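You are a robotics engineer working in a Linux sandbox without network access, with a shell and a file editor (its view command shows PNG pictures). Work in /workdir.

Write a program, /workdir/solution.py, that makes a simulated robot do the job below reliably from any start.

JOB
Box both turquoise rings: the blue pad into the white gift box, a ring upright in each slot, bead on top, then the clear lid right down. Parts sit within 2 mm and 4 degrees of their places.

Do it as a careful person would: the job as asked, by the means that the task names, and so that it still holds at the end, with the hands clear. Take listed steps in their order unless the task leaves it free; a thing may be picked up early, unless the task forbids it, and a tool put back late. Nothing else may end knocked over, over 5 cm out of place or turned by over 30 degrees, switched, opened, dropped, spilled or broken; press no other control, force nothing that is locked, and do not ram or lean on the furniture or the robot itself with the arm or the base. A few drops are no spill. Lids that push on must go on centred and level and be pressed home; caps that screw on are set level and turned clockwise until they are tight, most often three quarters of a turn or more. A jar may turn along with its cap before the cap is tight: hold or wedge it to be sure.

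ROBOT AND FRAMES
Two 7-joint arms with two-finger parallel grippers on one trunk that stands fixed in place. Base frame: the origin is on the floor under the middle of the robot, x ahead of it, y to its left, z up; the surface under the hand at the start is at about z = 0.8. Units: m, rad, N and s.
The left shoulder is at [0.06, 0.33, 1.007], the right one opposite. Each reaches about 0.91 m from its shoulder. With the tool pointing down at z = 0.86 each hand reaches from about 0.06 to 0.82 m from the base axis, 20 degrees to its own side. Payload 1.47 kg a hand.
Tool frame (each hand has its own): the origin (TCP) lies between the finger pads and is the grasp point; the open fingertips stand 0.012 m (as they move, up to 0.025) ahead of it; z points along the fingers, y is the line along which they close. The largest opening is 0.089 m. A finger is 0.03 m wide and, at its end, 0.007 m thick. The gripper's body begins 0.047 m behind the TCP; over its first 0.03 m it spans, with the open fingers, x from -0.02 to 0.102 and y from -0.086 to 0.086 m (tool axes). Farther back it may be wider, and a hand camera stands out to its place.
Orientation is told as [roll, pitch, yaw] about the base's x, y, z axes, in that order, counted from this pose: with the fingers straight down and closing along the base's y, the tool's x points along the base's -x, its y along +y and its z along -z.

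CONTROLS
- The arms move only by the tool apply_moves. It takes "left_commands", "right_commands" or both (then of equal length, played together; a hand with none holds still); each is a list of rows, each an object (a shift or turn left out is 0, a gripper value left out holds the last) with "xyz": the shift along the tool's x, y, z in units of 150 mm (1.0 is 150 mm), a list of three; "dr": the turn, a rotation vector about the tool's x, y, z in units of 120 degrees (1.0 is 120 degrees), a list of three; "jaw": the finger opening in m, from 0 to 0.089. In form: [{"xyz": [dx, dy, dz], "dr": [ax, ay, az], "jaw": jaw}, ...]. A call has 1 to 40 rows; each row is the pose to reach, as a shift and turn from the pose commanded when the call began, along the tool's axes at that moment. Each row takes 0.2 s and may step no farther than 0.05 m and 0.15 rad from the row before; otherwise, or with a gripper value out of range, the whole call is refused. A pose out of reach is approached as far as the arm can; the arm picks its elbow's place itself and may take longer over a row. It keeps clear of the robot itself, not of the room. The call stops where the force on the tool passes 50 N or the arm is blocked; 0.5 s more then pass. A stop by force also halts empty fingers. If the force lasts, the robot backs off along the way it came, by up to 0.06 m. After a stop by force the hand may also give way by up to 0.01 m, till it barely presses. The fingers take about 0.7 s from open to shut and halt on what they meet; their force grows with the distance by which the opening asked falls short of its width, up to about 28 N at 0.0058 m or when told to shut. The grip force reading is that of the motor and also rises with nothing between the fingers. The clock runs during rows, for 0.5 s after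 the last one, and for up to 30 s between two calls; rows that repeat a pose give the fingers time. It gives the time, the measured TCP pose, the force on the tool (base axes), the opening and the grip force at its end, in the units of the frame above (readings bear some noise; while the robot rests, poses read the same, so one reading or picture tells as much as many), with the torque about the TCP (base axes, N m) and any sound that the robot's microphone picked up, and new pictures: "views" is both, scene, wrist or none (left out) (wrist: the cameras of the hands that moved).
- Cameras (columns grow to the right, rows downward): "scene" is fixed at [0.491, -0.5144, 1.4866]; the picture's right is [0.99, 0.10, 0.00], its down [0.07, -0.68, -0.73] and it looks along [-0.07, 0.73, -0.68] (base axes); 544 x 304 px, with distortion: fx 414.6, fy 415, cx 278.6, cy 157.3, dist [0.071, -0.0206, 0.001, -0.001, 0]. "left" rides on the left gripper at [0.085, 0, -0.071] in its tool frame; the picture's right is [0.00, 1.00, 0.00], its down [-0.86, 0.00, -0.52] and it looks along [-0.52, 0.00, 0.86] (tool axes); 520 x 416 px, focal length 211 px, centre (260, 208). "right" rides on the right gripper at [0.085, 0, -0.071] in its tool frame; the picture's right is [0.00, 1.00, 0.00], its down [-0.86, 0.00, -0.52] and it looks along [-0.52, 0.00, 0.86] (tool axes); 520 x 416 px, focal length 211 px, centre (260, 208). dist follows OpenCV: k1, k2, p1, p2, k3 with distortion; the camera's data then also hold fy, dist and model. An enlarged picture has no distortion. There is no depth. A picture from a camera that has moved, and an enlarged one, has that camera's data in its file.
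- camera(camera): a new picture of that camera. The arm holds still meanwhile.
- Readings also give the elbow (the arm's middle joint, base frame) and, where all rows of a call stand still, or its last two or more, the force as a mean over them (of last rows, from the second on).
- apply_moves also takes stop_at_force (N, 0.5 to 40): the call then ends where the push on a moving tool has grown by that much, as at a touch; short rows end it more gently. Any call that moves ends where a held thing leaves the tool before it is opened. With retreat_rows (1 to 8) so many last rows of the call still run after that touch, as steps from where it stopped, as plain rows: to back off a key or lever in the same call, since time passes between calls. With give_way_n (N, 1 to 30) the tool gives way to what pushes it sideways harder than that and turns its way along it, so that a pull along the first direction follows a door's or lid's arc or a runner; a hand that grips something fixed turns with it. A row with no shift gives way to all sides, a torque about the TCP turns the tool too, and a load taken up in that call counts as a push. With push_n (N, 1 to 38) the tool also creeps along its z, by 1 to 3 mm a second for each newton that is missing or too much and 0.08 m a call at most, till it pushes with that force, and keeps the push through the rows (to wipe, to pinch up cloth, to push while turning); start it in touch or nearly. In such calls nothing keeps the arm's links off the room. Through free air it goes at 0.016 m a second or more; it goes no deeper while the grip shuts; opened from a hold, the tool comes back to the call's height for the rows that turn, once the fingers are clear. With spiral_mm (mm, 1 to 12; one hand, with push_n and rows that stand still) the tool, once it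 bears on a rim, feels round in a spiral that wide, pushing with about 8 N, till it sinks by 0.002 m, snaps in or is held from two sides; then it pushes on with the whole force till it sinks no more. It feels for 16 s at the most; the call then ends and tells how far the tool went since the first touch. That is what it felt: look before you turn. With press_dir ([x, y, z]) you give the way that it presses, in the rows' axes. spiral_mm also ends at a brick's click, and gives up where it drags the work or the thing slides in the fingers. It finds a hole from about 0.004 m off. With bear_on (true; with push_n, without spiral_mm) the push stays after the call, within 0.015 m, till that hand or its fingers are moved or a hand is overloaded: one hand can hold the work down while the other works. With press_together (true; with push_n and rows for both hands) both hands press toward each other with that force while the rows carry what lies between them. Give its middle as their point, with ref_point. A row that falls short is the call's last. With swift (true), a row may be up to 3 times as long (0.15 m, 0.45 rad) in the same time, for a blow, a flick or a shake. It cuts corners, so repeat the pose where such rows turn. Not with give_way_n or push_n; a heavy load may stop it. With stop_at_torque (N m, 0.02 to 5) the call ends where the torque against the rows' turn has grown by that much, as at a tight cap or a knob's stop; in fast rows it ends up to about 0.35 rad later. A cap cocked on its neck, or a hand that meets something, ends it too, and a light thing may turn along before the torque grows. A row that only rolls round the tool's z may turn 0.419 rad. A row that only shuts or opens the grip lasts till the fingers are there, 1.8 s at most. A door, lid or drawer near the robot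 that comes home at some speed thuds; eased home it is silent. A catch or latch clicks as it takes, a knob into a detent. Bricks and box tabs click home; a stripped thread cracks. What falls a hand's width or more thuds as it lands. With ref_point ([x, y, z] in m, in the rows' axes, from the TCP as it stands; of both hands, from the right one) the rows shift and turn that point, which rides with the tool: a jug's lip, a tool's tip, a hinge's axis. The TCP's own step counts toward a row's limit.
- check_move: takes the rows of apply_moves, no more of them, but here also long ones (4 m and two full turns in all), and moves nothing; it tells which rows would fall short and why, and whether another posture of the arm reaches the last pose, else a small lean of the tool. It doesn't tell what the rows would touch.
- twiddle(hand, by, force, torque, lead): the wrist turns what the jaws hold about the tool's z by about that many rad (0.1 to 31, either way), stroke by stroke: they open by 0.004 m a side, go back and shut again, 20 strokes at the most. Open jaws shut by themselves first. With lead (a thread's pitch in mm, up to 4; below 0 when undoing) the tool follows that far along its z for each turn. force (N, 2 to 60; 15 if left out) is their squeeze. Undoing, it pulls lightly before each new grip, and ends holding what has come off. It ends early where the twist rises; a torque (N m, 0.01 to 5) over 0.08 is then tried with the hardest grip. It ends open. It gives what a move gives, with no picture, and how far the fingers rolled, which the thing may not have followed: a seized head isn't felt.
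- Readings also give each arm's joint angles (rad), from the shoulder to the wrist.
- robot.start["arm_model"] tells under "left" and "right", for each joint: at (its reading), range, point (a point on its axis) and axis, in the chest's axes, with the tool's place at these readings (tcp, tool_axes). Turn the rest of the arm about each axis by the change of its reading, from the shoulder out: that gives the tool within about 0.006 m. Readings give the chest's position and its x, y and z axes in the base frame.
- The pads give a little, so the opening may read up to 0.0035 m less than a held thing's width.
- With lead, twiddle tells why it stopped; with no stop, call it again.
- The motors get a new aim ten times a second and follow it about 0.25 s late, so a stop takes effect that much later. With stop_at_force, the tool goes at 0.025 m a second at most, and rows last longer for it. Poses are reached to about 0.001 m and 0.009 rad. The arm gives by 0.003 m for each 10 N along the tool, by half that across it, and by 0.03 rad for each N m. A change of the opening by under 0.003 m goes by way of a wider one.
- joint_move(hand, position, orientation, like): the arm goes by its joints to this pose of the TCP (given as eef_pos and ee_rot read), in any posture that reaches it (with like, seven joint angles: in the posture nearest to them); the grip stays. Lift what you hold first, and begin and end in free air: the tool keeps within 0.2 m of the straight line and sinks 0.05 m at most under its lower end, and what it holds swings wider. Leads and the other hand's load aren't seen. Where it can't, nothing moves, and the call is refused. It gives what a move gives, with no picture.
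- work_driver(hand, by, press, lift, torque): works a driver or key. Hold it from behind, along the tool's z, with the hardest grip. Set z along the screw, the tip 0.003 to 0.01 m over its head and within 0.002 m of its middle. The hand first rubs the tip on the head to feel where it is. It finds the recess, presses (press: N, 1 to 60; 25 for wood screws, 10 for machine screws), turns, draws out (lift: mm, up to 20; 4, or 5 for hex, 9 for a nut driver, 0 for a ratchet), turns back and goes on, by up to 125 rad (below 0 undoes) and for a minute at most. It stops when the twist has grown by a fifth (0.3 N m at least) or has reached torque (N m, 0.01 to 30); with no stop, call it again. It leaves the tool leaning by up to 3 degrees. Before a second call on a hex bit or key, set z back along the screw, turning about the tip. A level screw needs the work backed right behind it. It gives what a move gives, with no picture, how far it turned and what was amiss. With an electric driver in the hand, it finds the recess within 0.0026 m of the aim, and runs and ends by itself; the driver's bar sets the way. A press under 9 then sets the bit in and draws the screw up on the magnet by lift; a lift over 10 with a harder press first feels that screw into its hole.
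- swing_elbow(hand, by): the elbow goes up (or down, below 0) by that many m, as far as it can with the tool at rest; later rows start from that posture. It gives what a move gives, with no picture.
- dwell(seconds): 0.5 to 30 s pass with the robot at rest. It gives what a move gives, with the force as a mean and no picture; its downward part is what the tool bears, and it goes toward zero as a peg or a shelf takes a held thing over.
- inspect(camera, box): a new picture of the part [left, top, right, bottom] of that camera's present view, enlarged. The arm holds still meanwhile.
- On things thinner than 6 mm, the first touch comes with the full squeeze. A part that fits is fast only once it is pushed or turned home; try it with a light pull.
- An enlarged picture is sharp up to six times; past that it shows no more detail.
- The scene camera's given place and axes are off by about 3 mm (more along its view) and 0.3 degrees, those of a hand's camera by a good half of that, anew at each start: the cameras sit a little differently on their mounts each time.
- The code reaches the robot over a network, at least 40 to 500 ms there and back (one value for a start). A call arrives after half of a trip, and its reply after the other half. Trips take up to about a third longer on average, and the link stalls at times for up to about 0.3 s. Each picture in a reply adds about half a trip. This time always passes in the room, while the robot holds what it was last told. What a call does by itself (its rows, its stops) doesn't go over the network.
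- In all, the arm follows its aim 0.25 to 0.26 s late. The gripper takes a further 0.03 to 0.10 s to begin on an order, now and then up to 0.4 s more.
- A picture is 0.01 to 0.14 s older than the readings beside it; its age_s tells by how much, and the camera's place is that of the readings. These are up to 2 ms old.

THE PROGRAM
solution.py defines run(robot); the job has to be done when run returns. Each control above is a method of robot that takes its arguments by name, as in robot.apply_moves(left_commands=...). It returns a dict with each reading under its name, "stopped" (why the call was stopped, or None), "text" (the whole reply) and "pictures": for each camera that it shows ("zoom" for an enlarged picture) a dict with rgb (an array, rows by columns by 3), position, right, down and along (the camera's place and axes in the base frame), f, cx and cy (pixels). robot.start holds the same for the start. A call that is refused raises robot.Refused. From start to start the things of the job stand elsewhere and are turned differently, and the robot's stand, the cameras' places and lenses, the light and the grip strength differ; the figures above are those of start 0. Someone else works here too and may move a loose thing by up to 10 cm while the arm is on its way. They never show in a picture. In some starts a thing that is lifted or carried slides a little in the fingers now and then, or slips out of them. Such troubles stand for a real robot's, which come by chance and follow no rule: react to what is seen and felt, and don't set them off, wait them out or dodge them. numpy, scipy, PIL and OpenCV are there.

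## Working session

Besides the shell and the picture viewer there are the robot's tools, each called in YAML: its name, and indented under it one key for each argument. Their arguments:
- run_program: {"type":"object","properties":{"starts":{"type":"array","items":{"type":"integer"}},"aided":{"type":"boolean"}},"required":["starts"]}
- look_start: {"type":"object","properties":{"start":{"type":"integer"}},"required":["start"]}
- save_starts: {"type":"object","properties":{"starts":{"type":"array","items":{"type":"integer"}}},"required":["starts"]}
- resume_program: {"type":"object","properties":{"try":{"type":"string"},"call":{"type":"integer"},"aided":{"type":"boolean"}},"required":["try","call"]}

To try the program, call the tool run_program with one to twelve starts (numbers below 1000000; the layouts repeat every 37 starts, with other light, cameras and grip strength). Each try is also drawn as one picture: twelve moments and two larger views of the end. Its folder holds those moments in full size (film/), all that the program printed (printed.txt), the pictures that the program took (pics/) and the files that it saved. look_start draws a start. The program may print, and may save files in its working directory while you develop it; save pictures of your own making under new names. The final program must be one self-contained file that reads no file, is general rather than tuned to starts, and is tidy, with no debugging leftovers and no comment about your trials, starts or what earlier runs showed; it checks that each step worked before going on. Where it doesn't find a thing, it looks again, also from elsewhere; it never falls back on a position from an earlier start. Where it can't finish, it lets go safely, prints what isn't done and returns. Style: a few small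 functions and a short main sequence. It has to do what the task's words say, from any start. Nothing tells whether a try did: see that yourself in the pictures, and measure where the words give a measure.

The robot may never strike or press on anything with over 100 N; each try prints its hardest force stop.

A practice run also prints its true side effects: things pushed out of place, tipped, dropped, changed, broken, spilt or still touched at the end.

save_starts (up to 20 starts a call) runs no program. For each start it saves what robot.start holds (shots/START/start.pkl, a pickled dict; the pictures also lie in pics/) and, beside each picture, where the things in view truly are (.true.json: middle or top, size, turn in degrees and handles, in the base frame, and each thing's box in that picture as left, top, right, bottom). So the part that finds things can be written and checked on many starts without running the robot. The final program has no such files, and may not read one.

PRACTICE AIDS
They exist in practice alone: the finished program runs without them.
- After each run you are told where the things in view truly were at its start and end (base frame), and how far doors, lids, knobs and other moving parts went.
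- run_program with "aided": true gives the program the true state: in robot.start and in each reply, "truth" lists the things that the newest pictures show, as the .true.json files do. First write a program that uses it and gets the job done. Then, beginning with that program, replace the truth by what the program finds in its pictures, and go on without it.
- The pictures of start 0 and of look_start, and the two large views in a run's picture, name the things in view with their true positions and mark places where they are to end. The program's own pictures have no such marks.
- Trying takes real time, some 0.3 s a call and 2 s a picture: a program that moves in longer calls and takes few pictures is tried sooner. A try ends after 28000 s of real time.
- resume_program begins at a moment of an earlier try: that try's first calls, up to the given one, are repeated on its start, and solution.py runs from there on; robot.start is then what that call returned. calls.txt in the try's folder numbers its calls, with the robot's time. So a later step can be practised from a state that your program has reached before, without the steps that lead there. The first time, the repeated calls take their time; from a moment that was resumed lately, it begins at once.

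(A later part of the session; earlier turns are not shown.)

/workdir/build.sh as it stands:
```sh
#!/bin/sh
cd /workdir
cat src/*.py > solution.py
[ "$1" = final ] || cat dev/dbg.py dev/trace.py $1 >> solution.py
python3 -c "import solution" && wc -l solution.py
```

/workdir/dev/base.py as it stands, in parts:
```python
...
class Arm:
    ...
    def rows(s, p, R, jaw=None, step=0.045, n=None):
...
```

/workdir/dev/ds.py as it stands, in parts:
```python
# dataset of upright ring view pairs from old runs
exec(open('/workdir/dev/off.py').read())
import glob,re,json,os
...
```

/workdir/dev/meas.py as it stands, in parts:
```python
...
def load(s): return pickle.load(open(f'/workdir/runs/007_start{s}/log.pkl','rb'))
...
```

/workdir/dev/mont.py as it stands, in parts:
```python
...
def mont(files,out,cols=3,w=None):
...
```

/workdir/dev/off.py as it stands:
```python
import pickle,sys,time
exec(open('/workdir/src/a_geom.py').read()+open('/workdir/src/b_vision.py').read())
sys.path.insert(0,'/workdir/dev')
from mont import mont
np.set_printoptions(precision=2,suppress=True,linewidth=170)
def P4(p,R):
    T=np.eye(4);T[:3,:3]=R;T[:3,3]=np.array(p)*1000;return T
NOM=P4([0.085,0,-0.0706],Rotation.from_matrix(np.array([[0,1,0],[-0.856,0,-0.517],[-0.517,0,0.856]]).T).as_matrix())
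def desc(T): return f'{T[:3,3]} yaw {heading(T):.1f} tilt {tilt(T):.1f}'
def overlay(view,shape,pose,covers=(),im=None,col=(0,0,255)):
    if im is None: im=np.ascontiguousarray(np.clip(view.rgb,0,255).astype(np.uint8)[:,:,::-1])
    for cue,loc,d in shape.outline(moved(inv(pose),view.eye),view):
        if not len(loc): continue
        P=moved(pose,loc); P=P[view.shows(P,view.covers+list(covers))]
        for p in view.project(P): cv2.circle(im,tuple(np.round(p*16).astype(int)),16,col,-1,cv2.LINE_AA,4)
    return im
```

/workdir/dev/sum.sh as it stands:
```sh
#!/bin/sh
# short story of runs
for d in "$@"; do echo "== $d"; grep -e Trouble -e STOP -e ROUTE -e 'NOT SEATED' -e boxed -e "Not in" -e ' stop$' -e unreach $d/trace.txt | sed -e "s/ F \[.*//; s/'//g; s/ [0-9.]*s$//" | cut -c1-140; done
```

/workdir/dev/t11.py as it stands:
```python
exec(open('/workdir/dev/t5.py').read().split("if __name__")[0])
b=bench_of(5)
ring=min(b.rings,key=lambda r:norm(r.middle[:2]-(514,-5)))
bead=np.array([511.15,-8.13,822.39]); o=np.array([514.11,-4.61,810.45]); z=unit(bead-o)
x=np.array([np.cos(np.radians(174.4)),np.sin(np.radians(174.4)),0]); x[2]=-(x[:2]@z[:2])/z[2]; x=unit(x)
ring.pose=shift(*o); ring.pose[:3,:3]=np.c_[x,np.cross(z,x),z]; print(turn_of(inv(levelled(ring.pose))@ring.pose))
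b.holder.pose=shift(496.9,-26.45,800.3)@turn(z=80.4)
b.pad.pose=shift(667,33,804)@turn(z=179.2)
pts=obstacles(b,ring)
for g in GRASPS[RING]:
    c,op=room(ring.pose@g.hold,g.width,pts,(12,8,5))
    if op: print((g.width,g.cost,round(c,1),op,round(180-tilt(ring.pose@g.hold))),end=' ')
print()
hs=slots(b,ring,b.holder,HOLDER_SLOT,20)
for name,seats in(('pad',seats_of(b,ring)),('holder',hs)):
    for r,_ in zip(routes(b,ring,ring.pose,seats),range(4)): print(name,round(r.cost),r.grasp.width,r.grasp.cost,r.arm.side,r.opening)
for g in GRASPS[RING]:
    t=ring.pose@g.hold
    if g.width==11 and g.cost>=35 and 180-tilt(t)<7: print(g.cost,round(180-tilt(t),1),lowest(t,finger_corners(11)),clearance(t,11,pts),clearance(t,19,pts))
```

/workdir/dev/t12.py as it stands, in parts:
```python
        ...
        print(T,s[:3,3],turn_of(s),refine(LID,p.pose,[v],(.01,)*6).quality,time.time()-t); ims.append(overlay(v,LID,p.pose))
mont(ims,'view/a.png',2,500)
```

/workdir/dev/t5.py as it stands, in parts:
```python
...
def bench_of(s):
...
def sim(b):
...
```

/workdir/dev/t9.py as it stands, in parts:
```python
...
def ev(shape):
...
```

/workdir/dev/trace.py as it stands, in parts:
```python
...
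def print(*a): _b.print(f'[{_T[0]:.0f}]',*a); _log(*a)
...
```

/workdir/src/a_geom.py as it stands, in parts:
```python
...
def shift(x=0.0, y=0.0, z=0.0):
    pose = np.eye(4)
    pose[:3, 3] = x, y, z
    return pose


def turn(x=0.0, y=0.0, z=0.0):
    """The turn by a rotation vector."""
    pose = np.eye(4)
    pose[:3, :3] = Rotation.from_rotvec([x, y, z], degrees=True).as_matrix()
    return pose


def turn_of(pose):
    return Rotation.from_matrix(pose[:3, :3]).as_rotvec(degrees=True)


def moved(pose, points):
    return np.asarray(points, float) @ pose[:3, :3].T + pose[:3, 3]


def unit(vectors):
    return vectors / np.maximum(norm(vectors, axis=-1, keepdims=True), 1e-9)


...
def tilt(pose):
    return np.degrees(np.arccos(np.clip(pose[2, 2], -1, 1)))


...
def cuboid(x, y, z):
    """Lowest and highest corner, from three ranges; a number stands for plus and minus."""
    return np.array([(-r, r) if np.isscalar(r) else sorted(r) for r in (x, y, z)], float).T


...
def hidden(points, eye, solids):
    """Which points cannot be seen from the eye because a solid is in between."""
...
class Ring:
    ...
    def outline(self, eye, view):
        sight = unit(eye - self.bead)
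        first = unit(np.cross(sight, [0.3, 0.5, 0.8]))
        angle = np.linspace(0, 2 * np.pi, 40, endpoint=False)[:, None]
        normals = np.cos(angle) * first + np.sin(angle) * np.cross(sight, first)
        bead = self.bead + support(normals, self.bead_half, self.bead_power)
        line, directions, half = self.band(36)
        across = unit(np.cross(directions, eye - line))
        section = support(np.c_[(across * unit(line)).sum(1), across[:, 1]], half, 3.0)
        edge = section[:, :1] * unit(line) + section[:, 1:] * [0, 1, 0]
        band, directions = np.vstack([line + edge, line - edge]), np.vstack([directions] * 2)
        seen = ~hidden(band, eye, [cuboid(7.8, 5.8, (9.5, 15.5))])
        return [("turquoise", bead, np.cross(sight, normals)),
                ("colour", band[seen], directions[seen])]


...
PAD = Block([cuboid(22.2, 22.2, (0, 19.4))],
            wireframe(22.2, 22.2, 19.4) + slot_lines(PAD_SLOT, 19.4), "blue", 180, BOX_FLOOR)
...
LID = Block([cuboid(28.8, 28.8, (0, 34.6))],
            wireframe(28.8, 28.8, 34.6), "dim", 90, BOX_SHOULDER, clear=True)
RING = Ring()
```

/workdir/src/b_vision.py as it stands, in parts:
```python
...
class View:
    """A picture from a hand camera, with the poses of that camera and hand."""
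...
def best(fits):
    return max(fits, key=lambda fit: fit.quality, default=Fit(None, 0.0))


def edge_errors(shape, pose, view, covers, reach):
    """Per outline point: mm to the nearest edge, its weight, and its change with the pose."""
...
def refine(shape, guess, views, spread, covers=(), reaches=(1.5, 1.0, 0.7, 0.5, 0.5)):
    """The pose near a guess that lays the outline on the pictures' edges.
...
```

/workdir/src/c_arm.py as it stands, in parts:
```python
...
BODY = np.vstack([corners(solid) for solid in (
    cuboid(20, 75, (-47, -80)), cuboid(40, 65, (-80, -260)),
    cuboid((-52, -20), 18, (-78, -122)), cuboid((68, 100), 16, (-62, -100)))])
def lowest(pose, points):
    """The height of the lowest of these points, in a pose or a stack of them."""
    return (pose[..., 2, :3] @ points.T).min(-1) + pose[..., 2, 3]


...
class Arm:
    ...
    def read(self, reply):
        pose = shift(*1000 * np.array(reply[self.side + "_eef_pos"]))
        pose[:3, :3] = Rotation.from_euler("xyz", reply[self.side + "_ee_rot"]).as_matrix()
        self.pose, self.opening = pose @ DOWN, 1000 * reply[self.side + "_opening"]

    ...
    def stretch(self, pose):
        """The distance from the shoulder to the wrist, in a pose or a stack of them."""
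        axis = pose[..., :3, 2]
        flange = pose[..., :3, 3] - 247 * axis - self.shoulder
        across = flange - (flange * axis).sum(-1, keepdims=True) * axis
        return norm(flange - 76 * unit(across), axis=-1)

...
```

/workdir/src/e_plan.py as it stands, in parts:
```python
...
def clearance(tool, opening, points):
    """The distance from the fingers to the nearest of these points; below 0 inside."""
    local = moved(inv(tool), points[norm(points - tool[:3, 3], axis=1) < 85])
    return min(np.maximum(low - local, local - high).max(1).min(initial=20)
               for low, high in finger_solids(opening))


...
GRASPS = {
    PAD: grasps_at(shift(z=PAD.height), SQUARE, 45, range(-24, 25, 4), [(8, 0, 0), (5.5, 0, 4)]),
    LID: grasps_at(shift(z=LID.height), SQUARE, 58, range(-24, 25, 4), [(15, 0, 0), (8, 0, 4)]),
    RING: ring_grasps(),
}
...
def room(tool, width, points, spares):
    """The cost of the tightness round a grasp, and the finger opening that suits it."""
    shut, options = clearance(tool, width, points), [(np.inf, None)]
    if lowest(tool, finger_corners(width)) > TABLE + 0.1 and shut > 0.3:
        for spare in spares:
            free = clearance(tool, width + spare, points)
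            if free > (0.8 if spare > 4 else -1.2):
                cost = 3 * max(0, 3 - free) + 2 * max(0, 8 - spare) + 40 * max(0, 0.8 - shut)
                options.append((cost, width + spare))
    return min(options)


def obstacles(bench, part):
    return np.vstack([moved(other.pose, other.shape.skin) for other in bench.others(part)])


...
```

```bash
cd /workdir && python3 - <<'E'
def sub(f,a,b):
    s=open(f).read(); assert s.count(a)==1,(f,a,s.count(a)); open(f,'w').write(s.replace(a,b))
sub('src/e_plan.py','''            if free > (0.8 if spare > 4 else -1.2):
                cost = 3 * max(0, 3 - free) + 2 * max(0, 8 - spare) + 40 * max(0, 0.8 - shut)
                options.append((cost, width + spare))
''','''            least = min(shut, free if spare > 4 else free + 2)    # letting go may brush a part
            if least > 0.3:
                cost = 3 * max(0, 3 - free) + 2 * max(0, 8 - spare) + 30 * max(0, 0.8 - least)
                options.append((cost, width + spare))
''')
E
python3 dev/t11.py | sed -n 3,8p; ./build.sh
```

```text
pad 62 11 41 right 23
pad 63 11 41 right 23
pad 64 11 41 right 23
pad 64 11 41 right 23
holder 82 11 41 left 23
holder 82 11 41 right 23
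1371 solution.py
```

run_program:
  starts: [42,44,53,55,57,61,62,68]

```text
start 42: the program ran to its end; ended at 765 s after 487 calls; force stops 0; side effects: none; picture: runs/021_start42/film.png
truly, at the start (base frame, m): gift box middle [0.667, 0.033, 0.809], turned 179.0 degrees; slotted pad middle [0.452, 0.058, 0.81], turned 99.0 degrees; turquoise ring middle [0.416, -0.106, 0.813], turned -130.0 degrees; turquoise ring middle [0.513, -0.006, 0.813], turned 175.0 degrees; clear lid middle [0.449, -0.176, 0.817], turned 169.0 degrees; drying cloth middle [0.551, 0.253, 0.801]; ring holder middle [0.496, -0.027, 0.809], turned -100.0 degrees; side nippers middle [0.476, -0.394, 0.806], turned 92.0 degrees; side nippers handle middle [0.514, -0.399, 0.806], turned to 25.0 degrees (shut 25.0, open 0.0); round-nose pliers middle [0.704, -0.374, 0.805], turned -32.0 degrees; buffing block middle [0.796, -0.114, 0.824]; silver wire spool middle [0.811, -0.272, 0.828], turned -90.0 degrees
truly, at the end (base frame, m): gift box middle [0.668, 0.034, 0.809], turned 179.0 degrees; slotted pad middle [0.669, 0.034, 0.814], turned -1.0 degrees; turquoise ring middle [0.67, 0.044, 0.826], turned 179.0 degrees; turquoise ring middle [0.668, 0.024, 0.826], turned 179.0 degrees; clear lid middle [0.669, 0.033, 0.829], turned 89.0 degrees; side nippers middle [0.476, -0.394, 0.806], turned 92.0 degrees; side nippers handle middle [0.514, -0.399, 0.806], turned to 25.0 degrees (shut 25.0, open 0.0); drying cloth middle [0.551, 0.253, 0.801]; ring holder middle [0.497, -0.027, 0.809], turned -100.0 degrees; round-nose pliers handle middle [0.674, -0.4, 0.806], turned to 18.3 degrees (shut 18.0, open 0.0); round-nose pliers middle [0.704, -0.374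, 0.805], turned -32.0 degrees; flat-nose pliers middle [0.689, -0.482, 0.805], turned -6.0 degrees; crimping pliers handle middle [0.546, -0.618, 0.805], turned to 15.8 degrees (shut 16.0, open 0.0)
truly, parts that move: side nippers handle turns from 25 (shut) to 0 (open) degrees: 25 at the start, 25 to 25 on the way, 25 at the end; round-nose pliers handle turns from 18 (shut) to 0 (open) degrees: 18.3 at the start, 18.3 to 18.3 on the way, 18.3 at the end; flat-nose pliers handle turns from 13 (shut) to 0 (open) degrees: 13.4 at the start, 13.4 to 13.4 on the way, 13.4 at the end; crimping pliers handle turns from 16 (shut) to 0 (open) degrees: 15.8 at the start, 15.8 to 15.8 on the way, 15.8 at the end
[161] Trouble: the right hand met something or lost its load
[406] Trouble: the left hand met something or lost its load
[765] Both rings are boxed.

start 44: the program ran to its end; ended at 405 s after 238 calls; force stops 0; side effects: none; picture: runs/021_start44/film.png
truly, at the start (base frame, m): gift box middle [0.612, 0.043, 0.809], turned 78.0 degrees; slotted pad middle [0.488, 0.0, 0.81], turned -112.0 degrees; turquoise ring middle [0.416, -0.017, 0.813], turned 129.0 degrees; turquoise ring middle [0.583, -0.034, 0.813], turned 26.0 degrees; clear lid middle [0.564, -0.165, 0.817], turned 143.0 degrees; ring holder middle [0.47, -0.067, 0.809], turned -90.0 degrees; drying cloth middle [0.551, 0.203, 0.801]; side nippers middle [0.476, -0.444, 0.806], turned 92.0 degrees
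truly, at the end (base frame, m): gift box middle [0.613, 0.044, 0.809], turned 78.0 degrees; slotted pad middle [0.613, 0.044, 0.814], turned -102.0 degrees; turquoise ring middle [0.603, 0.046, 0.826], turned 78.0 degrees; turquoise ring middle [0.623, 0.042, 0.826], turned 78.0 degrees; clear lid middle [0.613, 0.044, 0.829], turned 168.0 degrees; side nippers middle [0.476, -0.444, 0.806], turned 92.0 degrees; side nippers handle middle [0.514, -0.449, 0.806], turned to 25.0 degrees (shut 25.0, open 0.0); drying cloth middle [0.551, 0.203, 0.801]; ring holder middle [0.47, -0.067, 0.809], turned -90.0 degrees; round-nose pliers handle middle [0.674, -0.45, 0.806], turned to 18.3 degrees (shut 18.0, open 0.0); round-nose pliers middle [0.704, -0.424, 0.805], turned -32.0 degrees
truly, parts that move: side nippers handle turns from 25 (shut) to 0 (open) degrees: 25 at the start, 25 to 25 on the way, 25 at the end; round-nose pliers handle turns from 18 (shut) to 0 (open) degrees: 18.3 at the start, 18.3 to 18.3 on the way, 18.3 at the end
[405] Both rings are boxed.

start 53: the program ran to its end; ended at 342 s after 233 calls; force stops 0; side effects: none; picture: runs/021_start53/film.png
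truly, at the start (base frame, m): gift box middle [0.678, -0.055, 0.809], turned 30.0 degrees; slotted pad middle [0.571, 0.071, 0.81], turned -105.0 degrees; turquoise ring middle [0.5, 0.11, 0.813], turned 132.0 degrees; turquoise ring middle [0.754, -0.038, 0.813], turned 7.0 degrees; clear lid middle [0.673, -0.198, 0.817], turned 112.0 degrees; ring holder middle [0.57, -0.017, 0.809], turned -90.0 degrees; drying cloth middle [0.651, 0.253, 0.801]; side nippers middle [0.577, -0.394, 0.806], turned 92.0 degrees
truly, at the end (base frame, m): gift box middle [0.607, -0.089, 0.809], turned 19.0 degrees; slotted pad middle [0.607, -0.089, 0.814], turned -71.0 degrees; turquoise ring middle [0.617, -0.085, 0.826], turned 109.0 degrees; turquoise ring middle [0.597, -0.092, 0.826], turned -71.0 degrees; clear lid middle [0.607, -0.088, 0.829], turned 109.0 degrees; side nippers middle [0.577, -0.394, 0.806], turned 92.0 degrees; side nippers handle middle [0.614, -0.399, 0.806], turned to 25.0 degrees (shut 25.0, open 0.0); drying cloth middle [0.651, 0.253, 0.801]; lamp shade middle [0.717, -0.493, 1.149], turned to 0.0 degrees (shut -40.0, open 40.0); ring holder middle [0.57, -0.017, 0.809], turned -90.0 degrees
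truly, parts that move: side nippers handle turns from 25 (shut) to 0 (open) degrees: 25 at the start, 25 to 25 on the way, 25 at the end; round-nose pliers handle turns from 18 (shut) to 0 (open) degrees: 18.3 at the start, 18.3 to 18.3 on the way, 18.3 at the end; lamp shade turns from -40 (shut) to 40 (open) degrees: 0 at the start, 0 to 0 on the way, 0 at the end
[342] Both rings are boxed.

start 55: the program ran to its end; ended at 802 s after 466 calls; force stops 0; side effects: none; picture: runs/021_start55/film.png
truly, at the start (base frame, m): gift box middle [0.708, 0.042, 0.809], turned -170.0 degrees; slotted pad middle [0.596, 0.113, 0.81], turned -93.0 degrees; turquoise ring middle [0.471, -0.189, 0.813], turned 68.0 degrees; turquoise ring middle [0.617, -0.06, 0.813], turned -4.0 degrees; clear lid middle [0.626, -0.162, 0.817], turned 169.0 degrees; ring holder middle [0.52, -0.017, 0.809], turned -90.0 degrees; drying cloth middle [0.601, 0.253, 0.801]; side nippers middle [0.527, -0.394, 0.806], turned 92.0 degrees; side nippers handle middle [0.564, -0.399, 0.806], turned to 25.0 degrees (shut 25.0, open 0.0)
truly, at the end (base frame, m): gift box middle [0.708, 0.041, 0.809], turned -169.0 degrees; slotted pad middle [0.708, 0.042, 0.814], turned -169.0 degrees; turquoise ring middle [0.706, 0.052, 0.826], turned -169.0 degrees; turquoise ring middle [0.71, 0.032, 0.826], turned -170.0 degrees; clear lid middle [0.708, 0.041, 0.829], turned 101.0 degrees; side nippers middle [0.527, -0.394, 0.806], turned 92.0 degrees; side nippers handle middle [0.564, -0.399, 0.806], turned to 25.0 degrees (shut 25.0, open 0.0); drying cloth middle [0.601, 0.253, 0.801]; ring holder middle [0.518, -0.017, 0.809], turned -90.0 degrees; crimping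 pliers middle [0.598, -0.588, 0.805], turned 10.0 degrees
truly, parts that move: side nippers handle turns from 25 (shut) to 0 (open) degrees: 25 at the start, 25 to 25 on the way, 25 at the end; round-nose pliers handle turns from 18 (shut) to 0 (open) degrees: 18.3 at the start, 18.3 to 18.3 on the way, 18.3 at the end; flat-nose pliers handle turns from 13 (shut) to 0 (open) degrees: 13.4 at the start, 13.4 to 13.4 on the way, 13.4 at the end
[178] Trouble: the left hand met something or lost its load
[802] Both rings are boxed.

start 57: the program ran to its end; ended at 414 s after 256 calls; force stops 0; side effects: none; picture: runs/021_start57/film.png
truly, at the start (base frame, m): gift box middle [0.657, 0.023, 0.809], turned 68.0 degrees; slotted pad middle [0.705, 0.142, 0.81], turned 96.0 degrees; turquoise ring middle [0.448, 0.04, 0.813], turned -157.0 degrees; turquoise ring middle [0.521, 0.115, 0.813], turned 123.0 degrees; clear lid middle [0.54, -0.091, 0.817], turned 169.0 degrees; side nippers middle [0.526, -0.344, 0.806], turned 92.0 degrees; drying cloth middle [0.601, 0.303, 0.801]; side nippers handle middle [0.564, -0.349, 0.806], turned to 25.0 degrees (shut 25.0, open 0.0); ring holder middle [0.52, 0.033, 0.809], turned -90.0 degrees; lamp shade middle [0.667, -0.443, 1.149], turned to 0.0 degrees (shut -40.0, open 40.0); round-nose pliers handle middle [0.724, -0.35, 0.806], turned to 18.3 degrees (shut 18.0, open 0.0); round-nose pliers middle [0.754, -0.324, 0.805], turned -32.0 degrees
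truly, at the end (base frame, m): gift box middle [0.659, 0.023, 0.809], turned 68.0 degrees; slotted pad middle [0.659, 0.023, 0.814], turned 158.0 degrees; turquoise ring middle [0.653, 0.015, 0.825], turned -18.0 degrees; turquoise ring middle [0.663, 0.033, 0.826], turned 158.0 degrees; clear lid middle [0.54, -0.091, 0.817], turned 169.0 degrees; side nippers middle [0.526, -0.344, 0.806], turned 92.0 degrees; side nippers handle middle [0.564, -0.349, 0.806], turned to 25.0 degrees (shut 25.0, open 0.0); drying cloth middle [0.601, 0.303, 0.801]; lamp shade middle [0.667, -0.443, 1.149], turned to 0.0 degrees (shut -40.0, open 40.0); ring holder middle [0.52, 0.033, 0.809], turned -90.0 degrees; crimping pliers middle [0.598, -0.538, 0.805], turned 10.0 degrees; crimping pliers handle middle [0.596, -0.568, 0.805], turned to 15.8 degrees (shut 16.0, open 0.0); round-nose pliers handle middle [0.724, -0.35, 0.806], turned to 18.3 degrees (shut 18.0, open 0.0)
truly, parts that move: side nippers handle turns from 25 (shut) to 0 (open) degrees: 25 at the start, 25 to 25 on the way, 25 at the end; lamp shade turns from -40 (shut) to 40 (open) degrees: 0 at the start, 0 to 0 on the way, 0 at the end; round-nose pliers handle turns from 18 (shut) to 0 (open) degrees: 18.3 at the start, 18.3 to 18.3 on the way, 18.3 at the end; crimping pliers handle turns from 16 (shut) to 0 (open) degrees: 15.8 at the start, 15.8 to 15.8 on the way, 15.8 at the end
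[275] Trouble: no way to take hold of the second ring
[313] Trouble: no way to take hold of the second ring
[364] Trouble: no way to take hold of the second ring
[398] Trouble: no way to take hold of the second ring
[414] Not in place: second ring, lid

start 61: the program ran to its end; ended at 547 s after 376 calls; force stops 0; side effects: none; picture: runs/021_start61/film.png
truly, at the start (base frame, m): gift box middle [0.675, -0.056, 0.809], turned -97.0 degrees; slotted pad middle [0.576, 0.105, 0.81], turned 77.0 degrees; turquoise ring middle [0.51, 0.071, 0.813], turned -161.0 degrees; turquoise ring middle [0.609, -0.027, 0.804], turned -82.0 degrees; clear lid middle [0.505, -0.192, 0.817], turned 27.0 degrees; drying cloth middle [0.601, 0.253, 0.801]; ring holder middle [0.561, -0.046, 0.809], turned -110.0 degrees; side nippers middle [0.526, -0.394, 0.806], turned 92.0 degrees; side nippers handle middle [0.564, -0.399, 0.806], turned to 25.0 degrees (shut 25.0, open 0.0); lamp shade middle [0.667, -0.493, 1.149], turned to 0.0 degrees (shut -40.0, open 40.0)
truly, at the end (base frame, m): gift box middle [0.676, -0.056, 0.809], turned -98.0 degrees; slotted pad middle [0.676, -0.057, 0.814], turned -8.0 degrees; turquoise ring middle [0.675, -0.067, 0.826], turned 172.0 degrees; turquoise ring middle [0.677, -0.046, 0.826], turned -8.0 degrees; clear lid middle [0.676, -0.056, 0.829], turned 82.0 degrees; side nippers middle [0.526, -0.394, 0.806], turned 92.0 degrees; side nippers handle middle [0.564, -0.399, 0.806], turned to 25.0 degrees (shut 25.0, open 0.0); drying cloth middle [0.601, 0.253, 0.801]; lamp shade middle [0.667, -0.493, 1.149], turned to 0.0 degrees (shut -40.0, open 40.0); ring holder middle [0.56, -0.047, 0.809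], turned -111.0 degrees; crimping pliers middle [0.598, -0.588, 0.805], turned 10.0 degrees
truly, parts that move: side nippers handle turns from 25 (shut) to 0 (open) degrees: 25 at the start, 25 to 25 on the way, 25 at the end; lamp shade turns from -40 (shut) to 40 (open) degrees: 0 at the start, 0 to 0 on the way, 0 at the end; round-nose pliers handle turns from 18 (shut) to 0 (open) degrees: 18.3 at the start, 18.3 to 18.3 on the way, 18.3 at the end
[108] Trouble: the right hand met something or lost its load
[546] Both rings are boxed.

start 62: the program ran to its end; ended at 497 s after 307 calls; force stops 0; side effects: none; picture: runs/021_start62/film.png
truly, at the start (base frame, m): gift box middle [0.612, 0.062, 0.809], turned 45.0 degrees; slotted pad middle [0.444, 0.132, 0.81], turned 146.0 degrees; turquoise ring middle [0.545, -0.029, 0.813], turned -155.0 degrees; turquoise ring middle [0.512, -0.014, 0.813], turned 84.0 degrees; clear lid middle [0.553, -0.092, 0.817], turned 173.0 degrees; ring holder middle [0.47, 0.033, 0.809], turned -90.0 degrees; side nippers middle [0.476, -0.344, 0.806], turned 92.0 degrees; side nippers handle middle [0.514, -0.349, 0.806], turned to 25.0 degrees (shut 25.0, open 0.0); lamp shade middle [0.617, -0.443, 1.149], turned to 0.0 degrees (shut -40.0, open 40.0); round-nose pliers middle [0.704, -0.324, 0.805], turned -32.0 degrees; drying cloth middle [0.551, 0.303, 0.801]; round-nose pliers handle middle [0.674, -0.35, 0.806], turned to 18.3 degrees (shut 18.0, open 0.0); buffing block middle [0.796, -0.064, 0.824]; wooden block middle [0.806, -0.074, 0.808], turned -86.0 degrees; silver wire spool middle [0.811, -0.222, 0.828], turned -90.0 degrees
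truly, at the end (base frame, m): gift box middle [0.612, 0.062, 0.809], turned 46.0 degrees; slotted pad middle [0.613, 0.061, 0.814], turned -134.0 degrees; turquoise ring middle [0.62, 0.054, 0.826], turned -134.0 degrees; turquoise ring middle [0.605, 0.069, 0.826], turned 46.0 degrees; clear lid middle [0.613, 0.061, 0.829], turned 136.0 degrees; side nippers middle [0.476, -0.344, 0.806], turned 92.0 degrees; side nippers handle middle [0.514, -0.349, 0.806], turned to 25.0 degrees (shut 25.0, open 0.0); lamp shade middle [0.617, -0.443, 1.149], turned to 0.0 degrees (shut -40.0, open 40.0); drying cloth middle [0.551, 0.303, 0.801]; ring holder middle [0.47, 0.033, 0.809], turned -90.0 degrees; crimping pliers middle [0.548, -0.538, 0.805], turned 10.0 degrees; round-nose pliers handle middle [0.674, -0.35, 0.806], turned to 18.3 degrees (shut 18.0, open 0.0); crimping pliers handle middle [0.546, -0.568, 0.805], turned to 15.8 degrees (shut 16.0, open 0.0); round-nose pliers middle [0.704, -0.324, 0.805], turned -32.0 degrees; flat-nose pliers middle [0.689, -0.432, 0.805], turned -6.0 degrees; flat-nose pliers handle middle [0.676, -0.463, 0.806], turned to 13.4 degrees (shut 13.0, open 0.0)
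truly, parts that move: side nippers handle turns from 25 (shut) to 0 (open) degrees: 25 at the start, 25 to 25 on the way, 25 at the end; lamp shade turns from -40 (shut) to 40 (open) degrees: 0 at the start, 0 to 0 on the way, 0 at the end; round-nose pliers handle turns from 18 (shut) to 0 (open) degrees: 18.3 at the start, 18.3 to 18.3 on the way, 18.3 at the end; crimping pliers handle turns from 16 (shut) to 0 (open) degrees: 15.8 at the start, 15.8 to 15.8 on the way, 15.8 at the end; flat-nose pliers handle turns from 13 (shut) to 0 (open) degrees: 13.4 at the start, 13.4 to 13.4 on the way, 13.4 at the end
[101] Trouble: the pad is not where it was
[497] Both rings are boxed.

start 68: the program ran to its end; ended at 341 s after 234 calls; force stops 0; side effects: none; picture: runs/021_start68/film.png
truly, at the start (base frame, m): gift box middle [0.708, -0.042, 0.809], turned -3.0 degrees; slotted pad middle [0.667, 0.069, 0.81], turned -86.0 degrees; turquoise ring middle [0.484, 0.072, 0.813], turned -128.0 degrees; turquoise ring middle [0.546, -0.12, 0.813], turned -179.0 degrees; clear lid middle [0.621, -0.138, 0.817], turned -1.0 degrees; ring holder middle [0.52, -0.017, 0.809], turned -90.0 degrees; drying cloth middle [0.601, 0.253, 0.801]; side nippers middle [0.527, -0.394, 0.806], turned 92.0 degrees; side nippers handle middle [0.564, -0.399, 0.806], turned to 25.0 degrees (shut 25.0, open 0.0)
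truly, at the end (base frame, m): gift box middle [0.707, -0.041, 0.809], turned -3.0 degrees; slotted pad middle [0.708, -0.041, 0.814], turned -93.0 degrees; turquoise ring middle [0.718, -0.041, 0.826], turned -93.0 degrees; turquoise ring middle [0.698, -0.041, 0.826], turned 87.0 degrees; clear lid middle [0.707, -0.041, 0.829], turned 87.0 degrees; side nippers middle [0.527, -0.394, 0.806], turned 92.0 degrees; side nippers handle middle [0.564, -0.399, 0.806], turned to 25.0 degrees (shut 25.0, open 0.0); drying cloth middle [0.601, 0.253, 0.801]; ring holder middle [0.52, -0.017, 0.809], turned -90.0 degrees; crimping pliers middle [0.598, -0.588, 0.805], turned 10.0 degrees
truly, parts that move: side nippers handle turns from 25 (shut) to 0 (open) degrees: 25 at the start, 25 to 25 on the way, 25 at the end; round-nose pliers handle turns from 18 (shut) to 0 (open) degrees: 18.3 at the start, 18.3 to 18.3 on the way, 18.3 at the end
[341] Both rings are boxed.
```

```bash
cd /workdir; dev/sum.sh runs/021_start{42,55,57,61,62,44} | grep -v ' feel '; sed -n '/ROUTE second ring/,/\[313\]/p' runs/021_start57/trace.txt | cut -c1-150 | sed 's/  */ /g'
```

```text
== runs/021_start42
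[79] ROUTE pad left to box cost 8.1 w 45 gc 0.0 open 53 [(tw134 ln4 st420), (tw25 ln4 st589)]
[138] ROUTE first ring right to pad cost 58.6 w 11 gc 41 open 23 [(tw39 ln3 st471), (tw212 ln17 st558)]
[161]   STOP stopped in row 7 (right hand): the held thing left the tool; the commanded pose is now the 5.1000000000000005 [508.9  -9.2 892.
[161] Trouble: the right hand met something or lost its load
[220] ROUTE second ring left to pad cost 3.2 w 11 gc 0.0 open 19 [(tw98 ln5 st497), (tw24 ln4 st581)]
[309] ROUTE first ring right to ring holder cost 85.4 w 15 gc 23 open 23 [(tw208 ln51 st404), (tw44 ln30 st380)]
[384] ROUTE first ring left to pad cost 19.1 w 11 gc 0.0 open 19 [(tw118 ln1 st506), (tw205 ln4 st590)]
[406]   STOP stopped in row 14 (left hand): the held thing left the tool; the commanded pose is now the 6.6 [647.6  16.6 889. ] yaw 167.2 ti
[406] Trouble: the left hand met something or lost its load
[461] ROUTE first ring left to None cost 107.9 w 25.5 gc 22 open 33.5 [(tw19 ln0 st554), (tw59 ln0 st521)]
[530] ROUTE first ring right to ring holder cost 84.1 w 15 gc 23 open 23 [(tw95 ln51 st556), (tw44 ln30 st380)]
[598] ROUTE first ring left to pad cost 18.5 w 11 gc 0.0 open 19 [(tw118 ln4 st526), (tw25 ln4 st590)]
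[694] ROUTE lid left to box cost 4.4 w 58 gc 0.0 open 66 [(tw131 ln3 st577), (tw25 ln3 st590)]
[765] Both rings are boxed.
== runs/021_start55
[103] ROUTE pad left to box cost 19.5 w 45 gc 4.0 open 53 [(tw109 ln15 st535), (tw34 ln15 st579)]
[154] ROUTE first ring left to pad cost 8.2 w 11 gc 0.0 open 19 [(tw30 ln9 st569), (tw34 ln9 st594)]
[178]   STOP stopped in row 7 (left hand): the held thing left the tool; the commanded pose is now the  5.6 [703.   51.6 886.6] yaw 10.7 til
[178] Trouble: the left hand met something or lost its load
[228] ROUTE second ring left to pad cost 8.2 w 11 gc 0.0 open 19 [(tw119 ln9 st569), (tw214 ln9 st594)]
[324] ROUTE first ring left to None cost 99.4 w 19.6 gc 14 open 27.6 [(tw16 ln0 st523), (tw89 ln0 st476)]
[386] ROUTE first ring left to ring holder cost 84.0 w 15 gc 23 open 23 [(tw86 ln51 st520), (tw37 ln30 st413)]
[446] ROUTE first ring left to pad cost 25.9 w 11 gc 0.0 open 19 [(tw126 ln14 st567), (tw35 ln14 st589)]
[722]   unreachable right [(tw117 ln19 st567), (tw19 ln20 st594)]
[722]   unreachable right [(tw117 ln23 st576), (tw19 ln23 st579)]
[722] ROUTE lid right to box cost 11.3 w 58 gc 0.0 open 66 [(tw117 ln20 st485), (tw199 ln20 st594)]
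[802] Both rings are boxed.
== runs/021_start57
[86] ROUTE pad left to box cost 8.8 w 45 gc 0.0 open 53 [(tw111 ln3 st591), (tw185 ln3 st582)]
[139] ROUTE first ring left to pad cost 4.0 w 11 gc 0.0 open 19 [(tw147 ln5 st420), (tw184 ln5 st578)]
[197] ROUTE second ring left to pad cost 19.9 w 11 gc 0.0 open 19 [(tw60 ln4 st428), (tw186 ln4 st580)]
[275] NOT SEATED second ring [10.04 -0.72 -4.17] [ 0.14 53.36 -1.98]
[275] Trouble: no way to take hold of the second ring
[313] NOT SEATED second ring [10.85 -0.46 -5.08] [-0.67 50.2   3.87]
[313] Trouble: no way to take hold of the second ring
[364] NOT SEATED second ring [10.57 -0.22 -4.34] [ 4.94 51.19  4.91]
[364] Trouble: no way to take hold of the second ring
[398] NOT SEATED second ring [10.51 -0.52 -4.96] [-1.03 55.64 -2.03]
[398] Trouble: no way to take hold of the second ring
[414] Not in place: second ring, lid
== runs/021_start61
[88] ROUTE pad right to box cost 8.1 w 45 gc 0.0 open 53 [(tw142 ln4 st588), (tw211 ln3 st587)]
[108]   STOP stopped in row 12 (right hand): the held thing left the tool; the commanded pose is now th 39.6 [659.5 -28.  880.2] yaw -173.8 
[108] Trouble: the right hand met something or lost its load
[154] ROUTE pad right to box cost 8.2 w 45 gc 0.0 open 53 [(tw6 ln4 st580), (tw31 ln3 st587)]
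[234] ROUTE second ring right to pad cost 4.2 w 11 gc 0.0 open 19 [(tw22 ln5 st510), (tw30 ln4 st578)]
[295] ROUTE first ring right to None cost 121.0 w 15 gc 21 open 23 [(tw21 ln8 st535), (tw94 ln8 st540)]
[349] ROUTE first ring right to ring holder cost 83.8 w 15 gc 23 open 23 [(tw95 ln51 st545), (tw49 ln30 st432)]
[414] ROUTE first ring right to pad cost 18.6 w 11 gc 0.0 open 19 [(tw137 ln4 st538), (tw32 ln4 st590)]
[488] ROUTE lid right to box cost 3.6 w 58 gc 0.0 open 66 [(tw80 ln4 st395), (tw31 ln3 st588)]
[546] Both rings are boxed.
== runs/021_start62
[94] ROUTE pad left to box cost 2.1 w 45 gc 0.0 open 53 [(tw83 ln0 st363), (tw161 ln0 st544)]
[101] Trouble: the pad is not where it was
[179] ROUTE pad left to box cost 2.0 w 45 gc 0.0 open 53 [(tw90 ln0 st420), (tw161 ln0 st544)]
[264] ROUTE second ring left to pad cost 1.0 w 11 gc 0.0 open 19 [(tw61 ln0 st533), (tw71 ln0 st555)]
[328] ROUTE first ring left to pad cost 15.3 w 11 gc 0.0 open 19 [(tw120 ln0 st498), (tw71 ln0 st536)]
[431] ROUTE lid left to box cost 0.9 w 58 gc 0.0 open 66 [(tw123 ln0 st577), (tw71 ln0 st545)]
[497] Both rings are boxed.
== runs/021_start44
[93] ROUTE pad left to box cost 0.5 w 45 gc 0.0 open 53 [(tw105 ln0 st469), (tw105 ln0 st552)]
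[142] ROUTE first ring left to pad cost 0.7 w 11 gc 0.0 open 19 [(tw60 ln0 st567), (tw104 ln0 st563)]
[195] ROUTE second ring left to pad cost 17.5 w 11 gc 0.0 open 19 [(tw173 ln0 st428), (tw105 ln0 st543)]
[341] ROUTE lid right to box cost 2.7 w 58 gc 0.0 open 66 [(tw141 ln3 st491), (tw136 ln3 st584)]
[405] Both rings are boxed.
[197] ROUTE second ring left to pad cost 19.9 w 11 gc 0.0 open 19 ['(tw60 ln4 st428)', '(tw186 ln4 st580)'] 2.0s
[213] feel [-2.65 0.56 2.37] F [ 1.2 -1. -0.5] 
[215] feel [-1.85 1.36 0.87] F [ 0. -0.7 -0.7] 
[227] settle [0.55 0.26 0.47] 0.35
[229] took second ring 11.1
[237] in hand [ 3.48 0.46 -3.33] [ 0.89 -9.31 -2.24] q 0.93 open 11.2
[237] fit pad [658.4 23.32 804.59] yaw 158.0 tilt 0.7 q 0.9 1 0.1s
[244] feel [-0.8 -0.54 0.1 ] F [-0.9 -0.1 0.3] 
[248] settle [-0.3 -0.24 -0.1 ] 0.14
[252] feel [-0.1 -0.14 4.3 ] F [ 0.3 0.8 -0.1] stop
[264] fit pad [658.86 23.48 803.72] yaw 158.2 tilt 0.3 q 0.8 2 1.4s
[264] fit ring [662.83 32.8 822.36] yaw 160.1 tilt 0.0 [662.83 32.8 835.16] q 0.89 1.7s
[264] SEATED first ring [-0.24 0.33 0.34] [0. 0. 1.88]
[275] fit pad [658.63 23.46 803.69] yaw 158.0 tilt 0.4 q 0.88 2 1.4s
[275] fit ring [655.12 14.15 822.98] yaw 155.3 tilt 53.4 [645.68 18.19 830.62] q 0.85 1.3s
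[275] NOT SEATED second ring [10.04 -0.72 -4.17] [ 0.14 53.36 -1.98]
[275] Trouble: no way to take hold of the second ring
[302] fit box [658.67 23.55 800.3 ] yaw 68.5 tilt 0.0 q 0.87 2 1.0s
[302] fit pad [658.93 23.54 803.8 ] yaw 158.0 tilt 1.0 q 0.89 2 1.5s
[302] SEATED pad [-0.25 -0.08 -0.31] [-0.98 0.26 -0.46]
[313] fit pad [658.96 23.47 803.74] yaw 158.2 tilt 0.4 q 0.88 2 1.4s
```

```bash
cd /workdir && ls runs/021*/held*.pkl; grep -H 'in hand' runs/021*/trace.txt | sed 's/runs.021_//; s/.trace.txt//; s/  */ /g' | awk '{q=$(NF-2); if (q<0.85) print}'; cat > dev/t13.py <<'E'
exec(open('/workdir/dev/off.py').read())
name,pic,cam,tool,op,held=pickle.load(open(sys.argv[1],'rb')); v=View(pic,cam,tool,op); S=dict(ring=RING,pad=PAD,lid=LID)[name]
p0=tool@held; ims=[overlay(v,S,p0)]
for roll in(-20,-15,-10,-5,0,5,10,15,20):
    fits=[refine(S,shift(z=-d)@p0@shift(*RING.bead)@turn(y=roll)@shift(*-RING.bead),[v],(2,2,2,1,.05,1)) for d in range(0,9,2)]
    f=best(fits); s=inv(p0)@f.pose; rows=edge_errors(S,f.pose,v,[],.5)
    print(roll,moved(s,RING.bead)-RING.bead,turn_of(s),round(f.quality,2),len(rows),np.sqrt(np.mean(np.minimum(rows[:,0]**2,.25))).round(3))
    if roll in(-10,0,10): ims.append(overlay(v,S,f.pose))
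mont(ims,'view/a.png',2,600)
E
python3 dev/t13.py runs/021_start57/held237.pkl
```

```text
runs/021_start42/held491.pkl
runs/021_start55/held127.pkl
runs/021_start55/held361.pkl
runs/021_start55/held752.pkl
runs/021_start57/held237.pkl
runs/021_start61/held176.pkl
start42:[347] in hand [-0.18 -0.05 -0.17] [-0.01 0.06 0.01] q 0.83 open 15.2
start42:[491] in hand [ 0.67 -1.18 -0.07] [-0.22 -1.39 -4.6 ] q 0.7 open 25.6
start53:[237] in hand [-0.1 0.07 0.02] [ 0.05 -0.06 -0.02] q 0.83 open 11.1
start55:[361] in hand [-0.02 -0.31 0.11] [-0.36 -0.41 -0.63] q 0.76 open 20.0
start55:[419] in hand [-0.12 -0.7 -0.96] [ 0.62 0.49 -0.41] q 0.84 open 15.100000000000001
start55:[470] in hand [-0.15 0.04 -0.25] [-0.12 -0.05 -0.18] q 0.84 open 10.8
start55:[752] in hand [-0.23 -0.12 0.16] [-0.2 0.98 0.18] q 0.67 open 58.1
start61:[326] in hand [-0.2 -0.04 0.05] [ 0.02 0.03 -0.11] q 0.81 open 15.299999999999999
-20 [ 0.81  0.33 -3.44] [  0.54 -20.    -0.2 ] 0.74 70 0.27
-15 [ 1.38  0.41 -3.67] [  0.61 -15.    -0.34] 0.79 70 0.249
-10 [-0.47  0.27 -1.15] [ -0.1  -10.    -0.05] 0.86 76 0.218
-5 [-1.13  0.24 -0.27] [-0.1  -5.    0.02] 0.88 78 0.187
0 [-1.01  0.55 -0.25] [ 0.53 -0.   -0.52] 0.83 81 0.216
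5 [-0.75  0.55  0.01] [ 0.45  5.   -0.54] 0.78 82 0.23
10 [-0.36  0.47  0.31] [-0.19 10.   -0.68] 0.8 88 0.239
15 [0.08 0.44 0.4 ] [-0.1  15.   -0.75] 0.8 90 0.223
20 [0.09 0.38 0.79] [-0.16 20.   -0.3 ] 0.77 94 0.247
```

View /workdir/view/a.png

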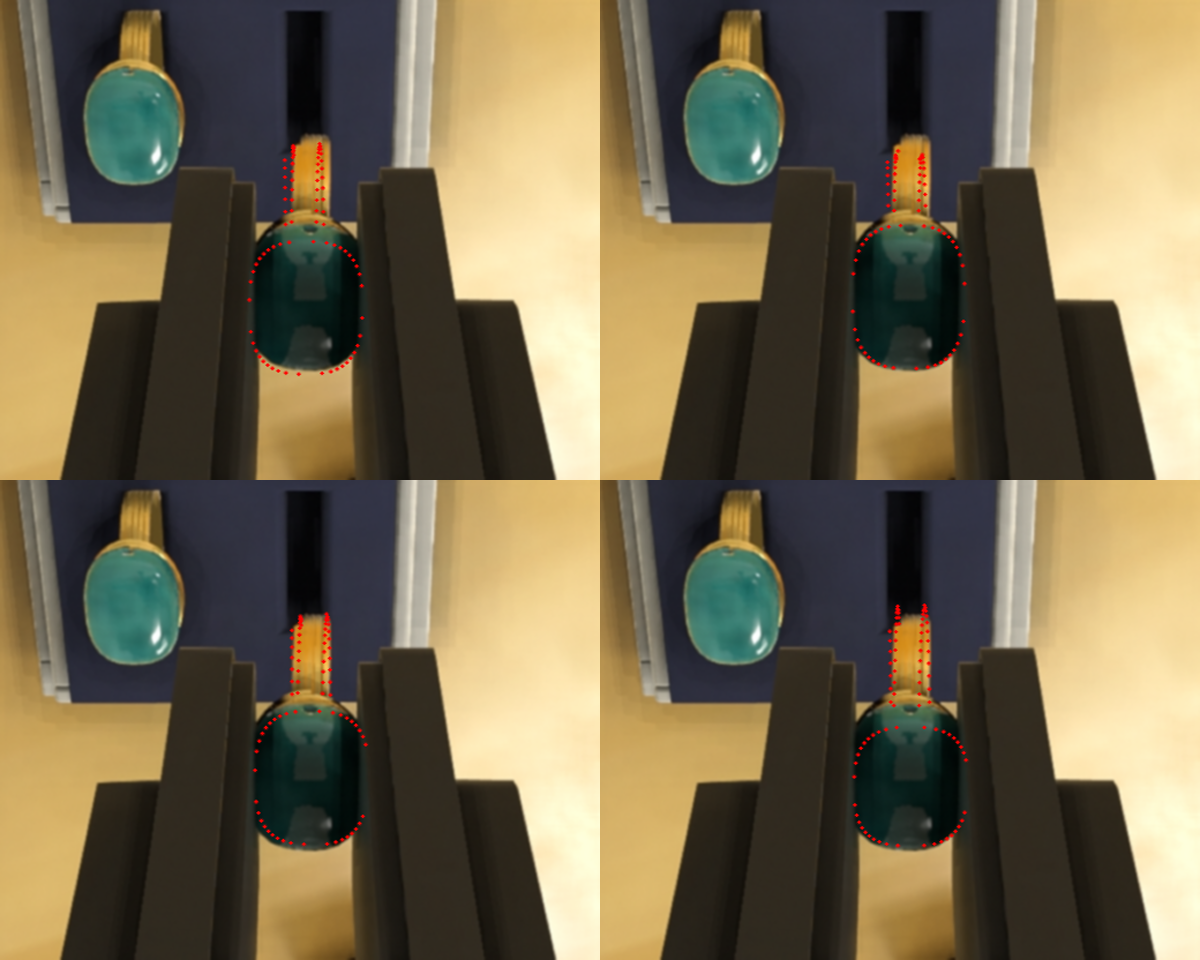

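```bash
cd /workdir && python3 - <<'E'
def sub(f,a,b):
    s=open(f).read(); assert s.count(a)==1,(f,a,s.count(a)); open(f,'w').write(s.replace(a,b))
sub('src/a_geom.py','''        seen = ~hidden(band, eye, [cuboid(7.8, 5.8, (9.5, 15.5))])
''','''        if abs(sight[1]) < 0.5:    # seen edge-on, the band shows its ends too
            end = unit(np.cross([0, 1, 0], eye)) * (self.band_radius + self.wire / 2)
            ends = [side * end + (0, y, 0) for side in (1, -1) for y in np.linspace(-1, 1, 5)]
            band, directions = np.vstack([band, ends]), np.vstack([directions, [(0, 1, 0)] * 10])
        seen = ~hidden(band, eye, [cuboid(7.8, 5.8, (9.5, 15.5))])
''')
E
python3 dev/t13.py runs/021_start57/held237.pkl; python3 - <<'E'
exec(open('/workdir/dev/t9.py').read().split("class Coil")[0]+"def ev"+open('/workdir/dev/t9.py').read().split("def ev")[1].split("if __name__")[0])
print(ev(RING))
E
cat > dev/t14.py <<'E'
exec(open('/workdir/dev/t5.py').read().split("if __name__")[0])
b=bench_of(20)
b.box.pose=shift(658.7,23.5,800.3)@turn(z=68.5); b.pad.pose=shift(658.8,23.5,803.8)@turn(z=158)
b.rings[0].pose=shift(662.83,32.8,822.36)@turn(z=160)
ring=b.rings[1]; ring.pose=shift(655.12,14.15,822.98)@turn(z=156)@turn(y=53)
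pts=obstacles(b,ring)
for g in GRASPS[RING]:
    t=ring.pose@g.hold
    if g.width==11 and g.cost<30 and clearance(t,11,pts)>-1.5 and lowest(t,BODY)>836: print((g.cost,round(180-tilt(t)),round(180-tilt(g.hold)),round(float(clearance(t,11,pts)),1),round(float(clearance(t,16,pts)),1),[round(a.stretch(t)) for a in b.arms]),end=' ')
print(); print(sim(b))
E
python3 dev/t14.py
```

```text
-20 [ 0.4   0.31 -2.76] [  0.57 -20.    -0.24] 0.72 75 0.28
-15 [ 0.76  0.41 -2.62] [  0.55 -15.    -0.3 ] 0.7 75 0.287
-10 [-0.52  0.26 -1.11] [ -0.09 -10.    -0.05] 0.81 81 0.231
-5 [-1.12  0.23 -0.28] [-0.1  -5.    0.01] 0.86 83 0.208
0 [-0.61  0.55 -0.51] [ 0.53 -0.   -0.51] 0.8 86 0.223
5 [-0.67  0.56 -0.03] [ 0.45  5.   -0.48] 0.76 87 0.209
10 [-0.35  0.46  0.27] [-0.16 10.   -0.71] 0.78 93 0.249
15 [0.2 0.4 0.3] [-0.08 15.   -0.62] 0.77 95 0.223
20 [0.11 0.38 0.77] [-0.16 20.   -0.33] 0.74 99 0.239
holder yaw -0.4±0.5 q 0.995 tilt 0.7 | pad yaw -0.0±1.0 q 0.913 tilt 0.9 | table yaw +0.2±0.6 q 0.941 tilt 0.3
(0.0, 3, 50, 1.5, -0.8, [604, 580]) (3.0, 3, 50, 1.7, -0.8, [604, 580]) (3.0, 3, 50, 1.7, -0.8, [609, 589]) (3.0, 3, 50, 1.5, -0.8, [599, 571]) (6.0, 3, 50, 1.7, -0.8, [609, 589]) (6.0, 3, 50, 1.7, -0.8, [599, 571]) (0.0, 8, 45, 0.3, -0.8, [591, 557]) (3.0, 8, 45, 1.7, -0.8, [591, 557]) (3.0, 8, 45, 1.4, -0.8, [596, 566]) (3.0, 8, 45, 0.3, -0.8, [586, 548]) (6.0, 8, 45, 1.7, -0.8, [596, 566]) (6.0, 8, 45, 1.7, -0.8, [586, 548]) (0.0, 13, 40, -0.9, -1.0, [578, 534]) (3.0, 13, 40, 0.6, -0.8, [578, 534]) (3.0, 13, 40, 0.8, -0.8, [583, 543]) (3.0, 13, 40, -0.9, -1.0, [573, 525]) (6.0, 13, 40, 1.7, -0.8, [583, 542]) (6.0, 13, 40, 0.6, -0.8, [573, 525]) (3.0, 18, 35, -0.6, -0.8, [566, 511]) (3.0, 18, 35, 0.4, -0.8, [571, 521]) (6.0, 18, 35, 1.7, -0.8, [571, 520]) (6.0, 18, 35, -0.6, -0.8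, [562, 503]) (3.0, 23, 30, 0.5, -0.8, [559, 500]) (6.0, 23, 30, 1.1, -0.8, [559, 499]) (3.0, 28, 25, -1.5, -1.6, [545, 471]) (3.0, 28, 25, 0.7, -0.8, [549, 480]) (6.0, 28, 25, 0.8, -0.8, [549, 479]) (3.0, 33, 20, 0.2, -0.8, [540, 462]) (6.0, 33, 20, 1.1, -0.8, [539, 462]) (3.0, 38, 15, -0.2, -0.8, [531, 447]) (6.0, 38, 15, 1.2, -0.8, [531, 446]) (3.0, 43, 10, -0.5, -0.8, [524, 434]) (6.0, 43, 10, 0.8, -0.8, [524, 432]) (3.0, 48, 5, -0.6, -0.8, [518, 423]) (6.0, 48, 5, 0.2, -0.8, [518, 422]) (3.0, 53, 0, -0.3, -0.8, [514, 416]) (6.0, 53, 0, 0.0, -0.8, [513, 415]) (3.0, 58, 5, 0.0, -0.8, [510, 412]) (6.0, 58, 5, 0.0, -0.8, [510, 411]) (3.0, 63, 10, 0.3, -0.8, [508, 411]) (6.0, 63, 10, 0.3, -0.8, [508, 410]) (3.0, 38, 15, -0.2, -0.8, [531, 447]) (6.0, 38, 15, 1.2, -0.8, [531, 446]) (3.0, 33, 20, 0.2, -0.8, [540, 462]) (6.0, 33, 20, 1.1, -0.8, [539, 462]) (3.0, 28, 25, -1.5, -1.6, [545, 471]) (3.0, 28, 25, 0.7, -0.8, [549, 480]) (6.0, 28, 25, 0.8, -0.8, [549, 479]) (3.0, 23, 30, 0.5, -0.8, [559, 500]) (6.0, 23, 30, 1.1, -0.8, [559, 499]) (3.0, 18, 35, -0.6, -0.8, [566, 511]) (3.0, 18, 35, 0.4, -0.8, [571, 521]) (6.0, 18, 35, -0.6, -0.8, [562, 503]) (6.0, 18, 35, 1.7, -0.8, [571, 520]) (0.0, 13, 40, -0.9, -1.0, [578, 534]) (3.0, 13, 40, 0.6, -0.8, [578, 534]) (3.0, 13, 40, -0.9, -1.0, [573, 525]) (3.0, 13, 40, 0.8, -0.8, [583, 543]) (6.0, 13, 40, 0.6, -0.8, [573, 525]) (6.0, 13, 40, 1.7, -0.8, [583, 542]) (0.0, 8, 45, 0.3, -0.8, [591, 557]) (3.0, 8, 45, 1.7, -0.8, [591, 557]) (3.0, 8, 45, 0.3, -0.8, [586, 548]) (3.0, 8, 45, 1.4, -0.8, [596, 566]) (6.0, 8, 45, 1.7, -0.8, [586, 548]) (6.0, 8, 45, 1.7, -0.8, [596, 566]) (0.0, 3, 50, 1.5, -0.8, [604, 580]) (3.0, 3, 50, 1.7, -0.8, [604, 580]) (3.0, 3, 50, 1.5, -0.8, [599, 571]) (3.0, 3, 50, 1.7, -0.8, [609, 589]) (6.0, 3, 50, 1.7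, -0.8, [599, 571]) (6.0, 3, 50, 1.7, -0.8, [609, 589]) 
FAIL second ring lid>box:lw58c3l4/4
```

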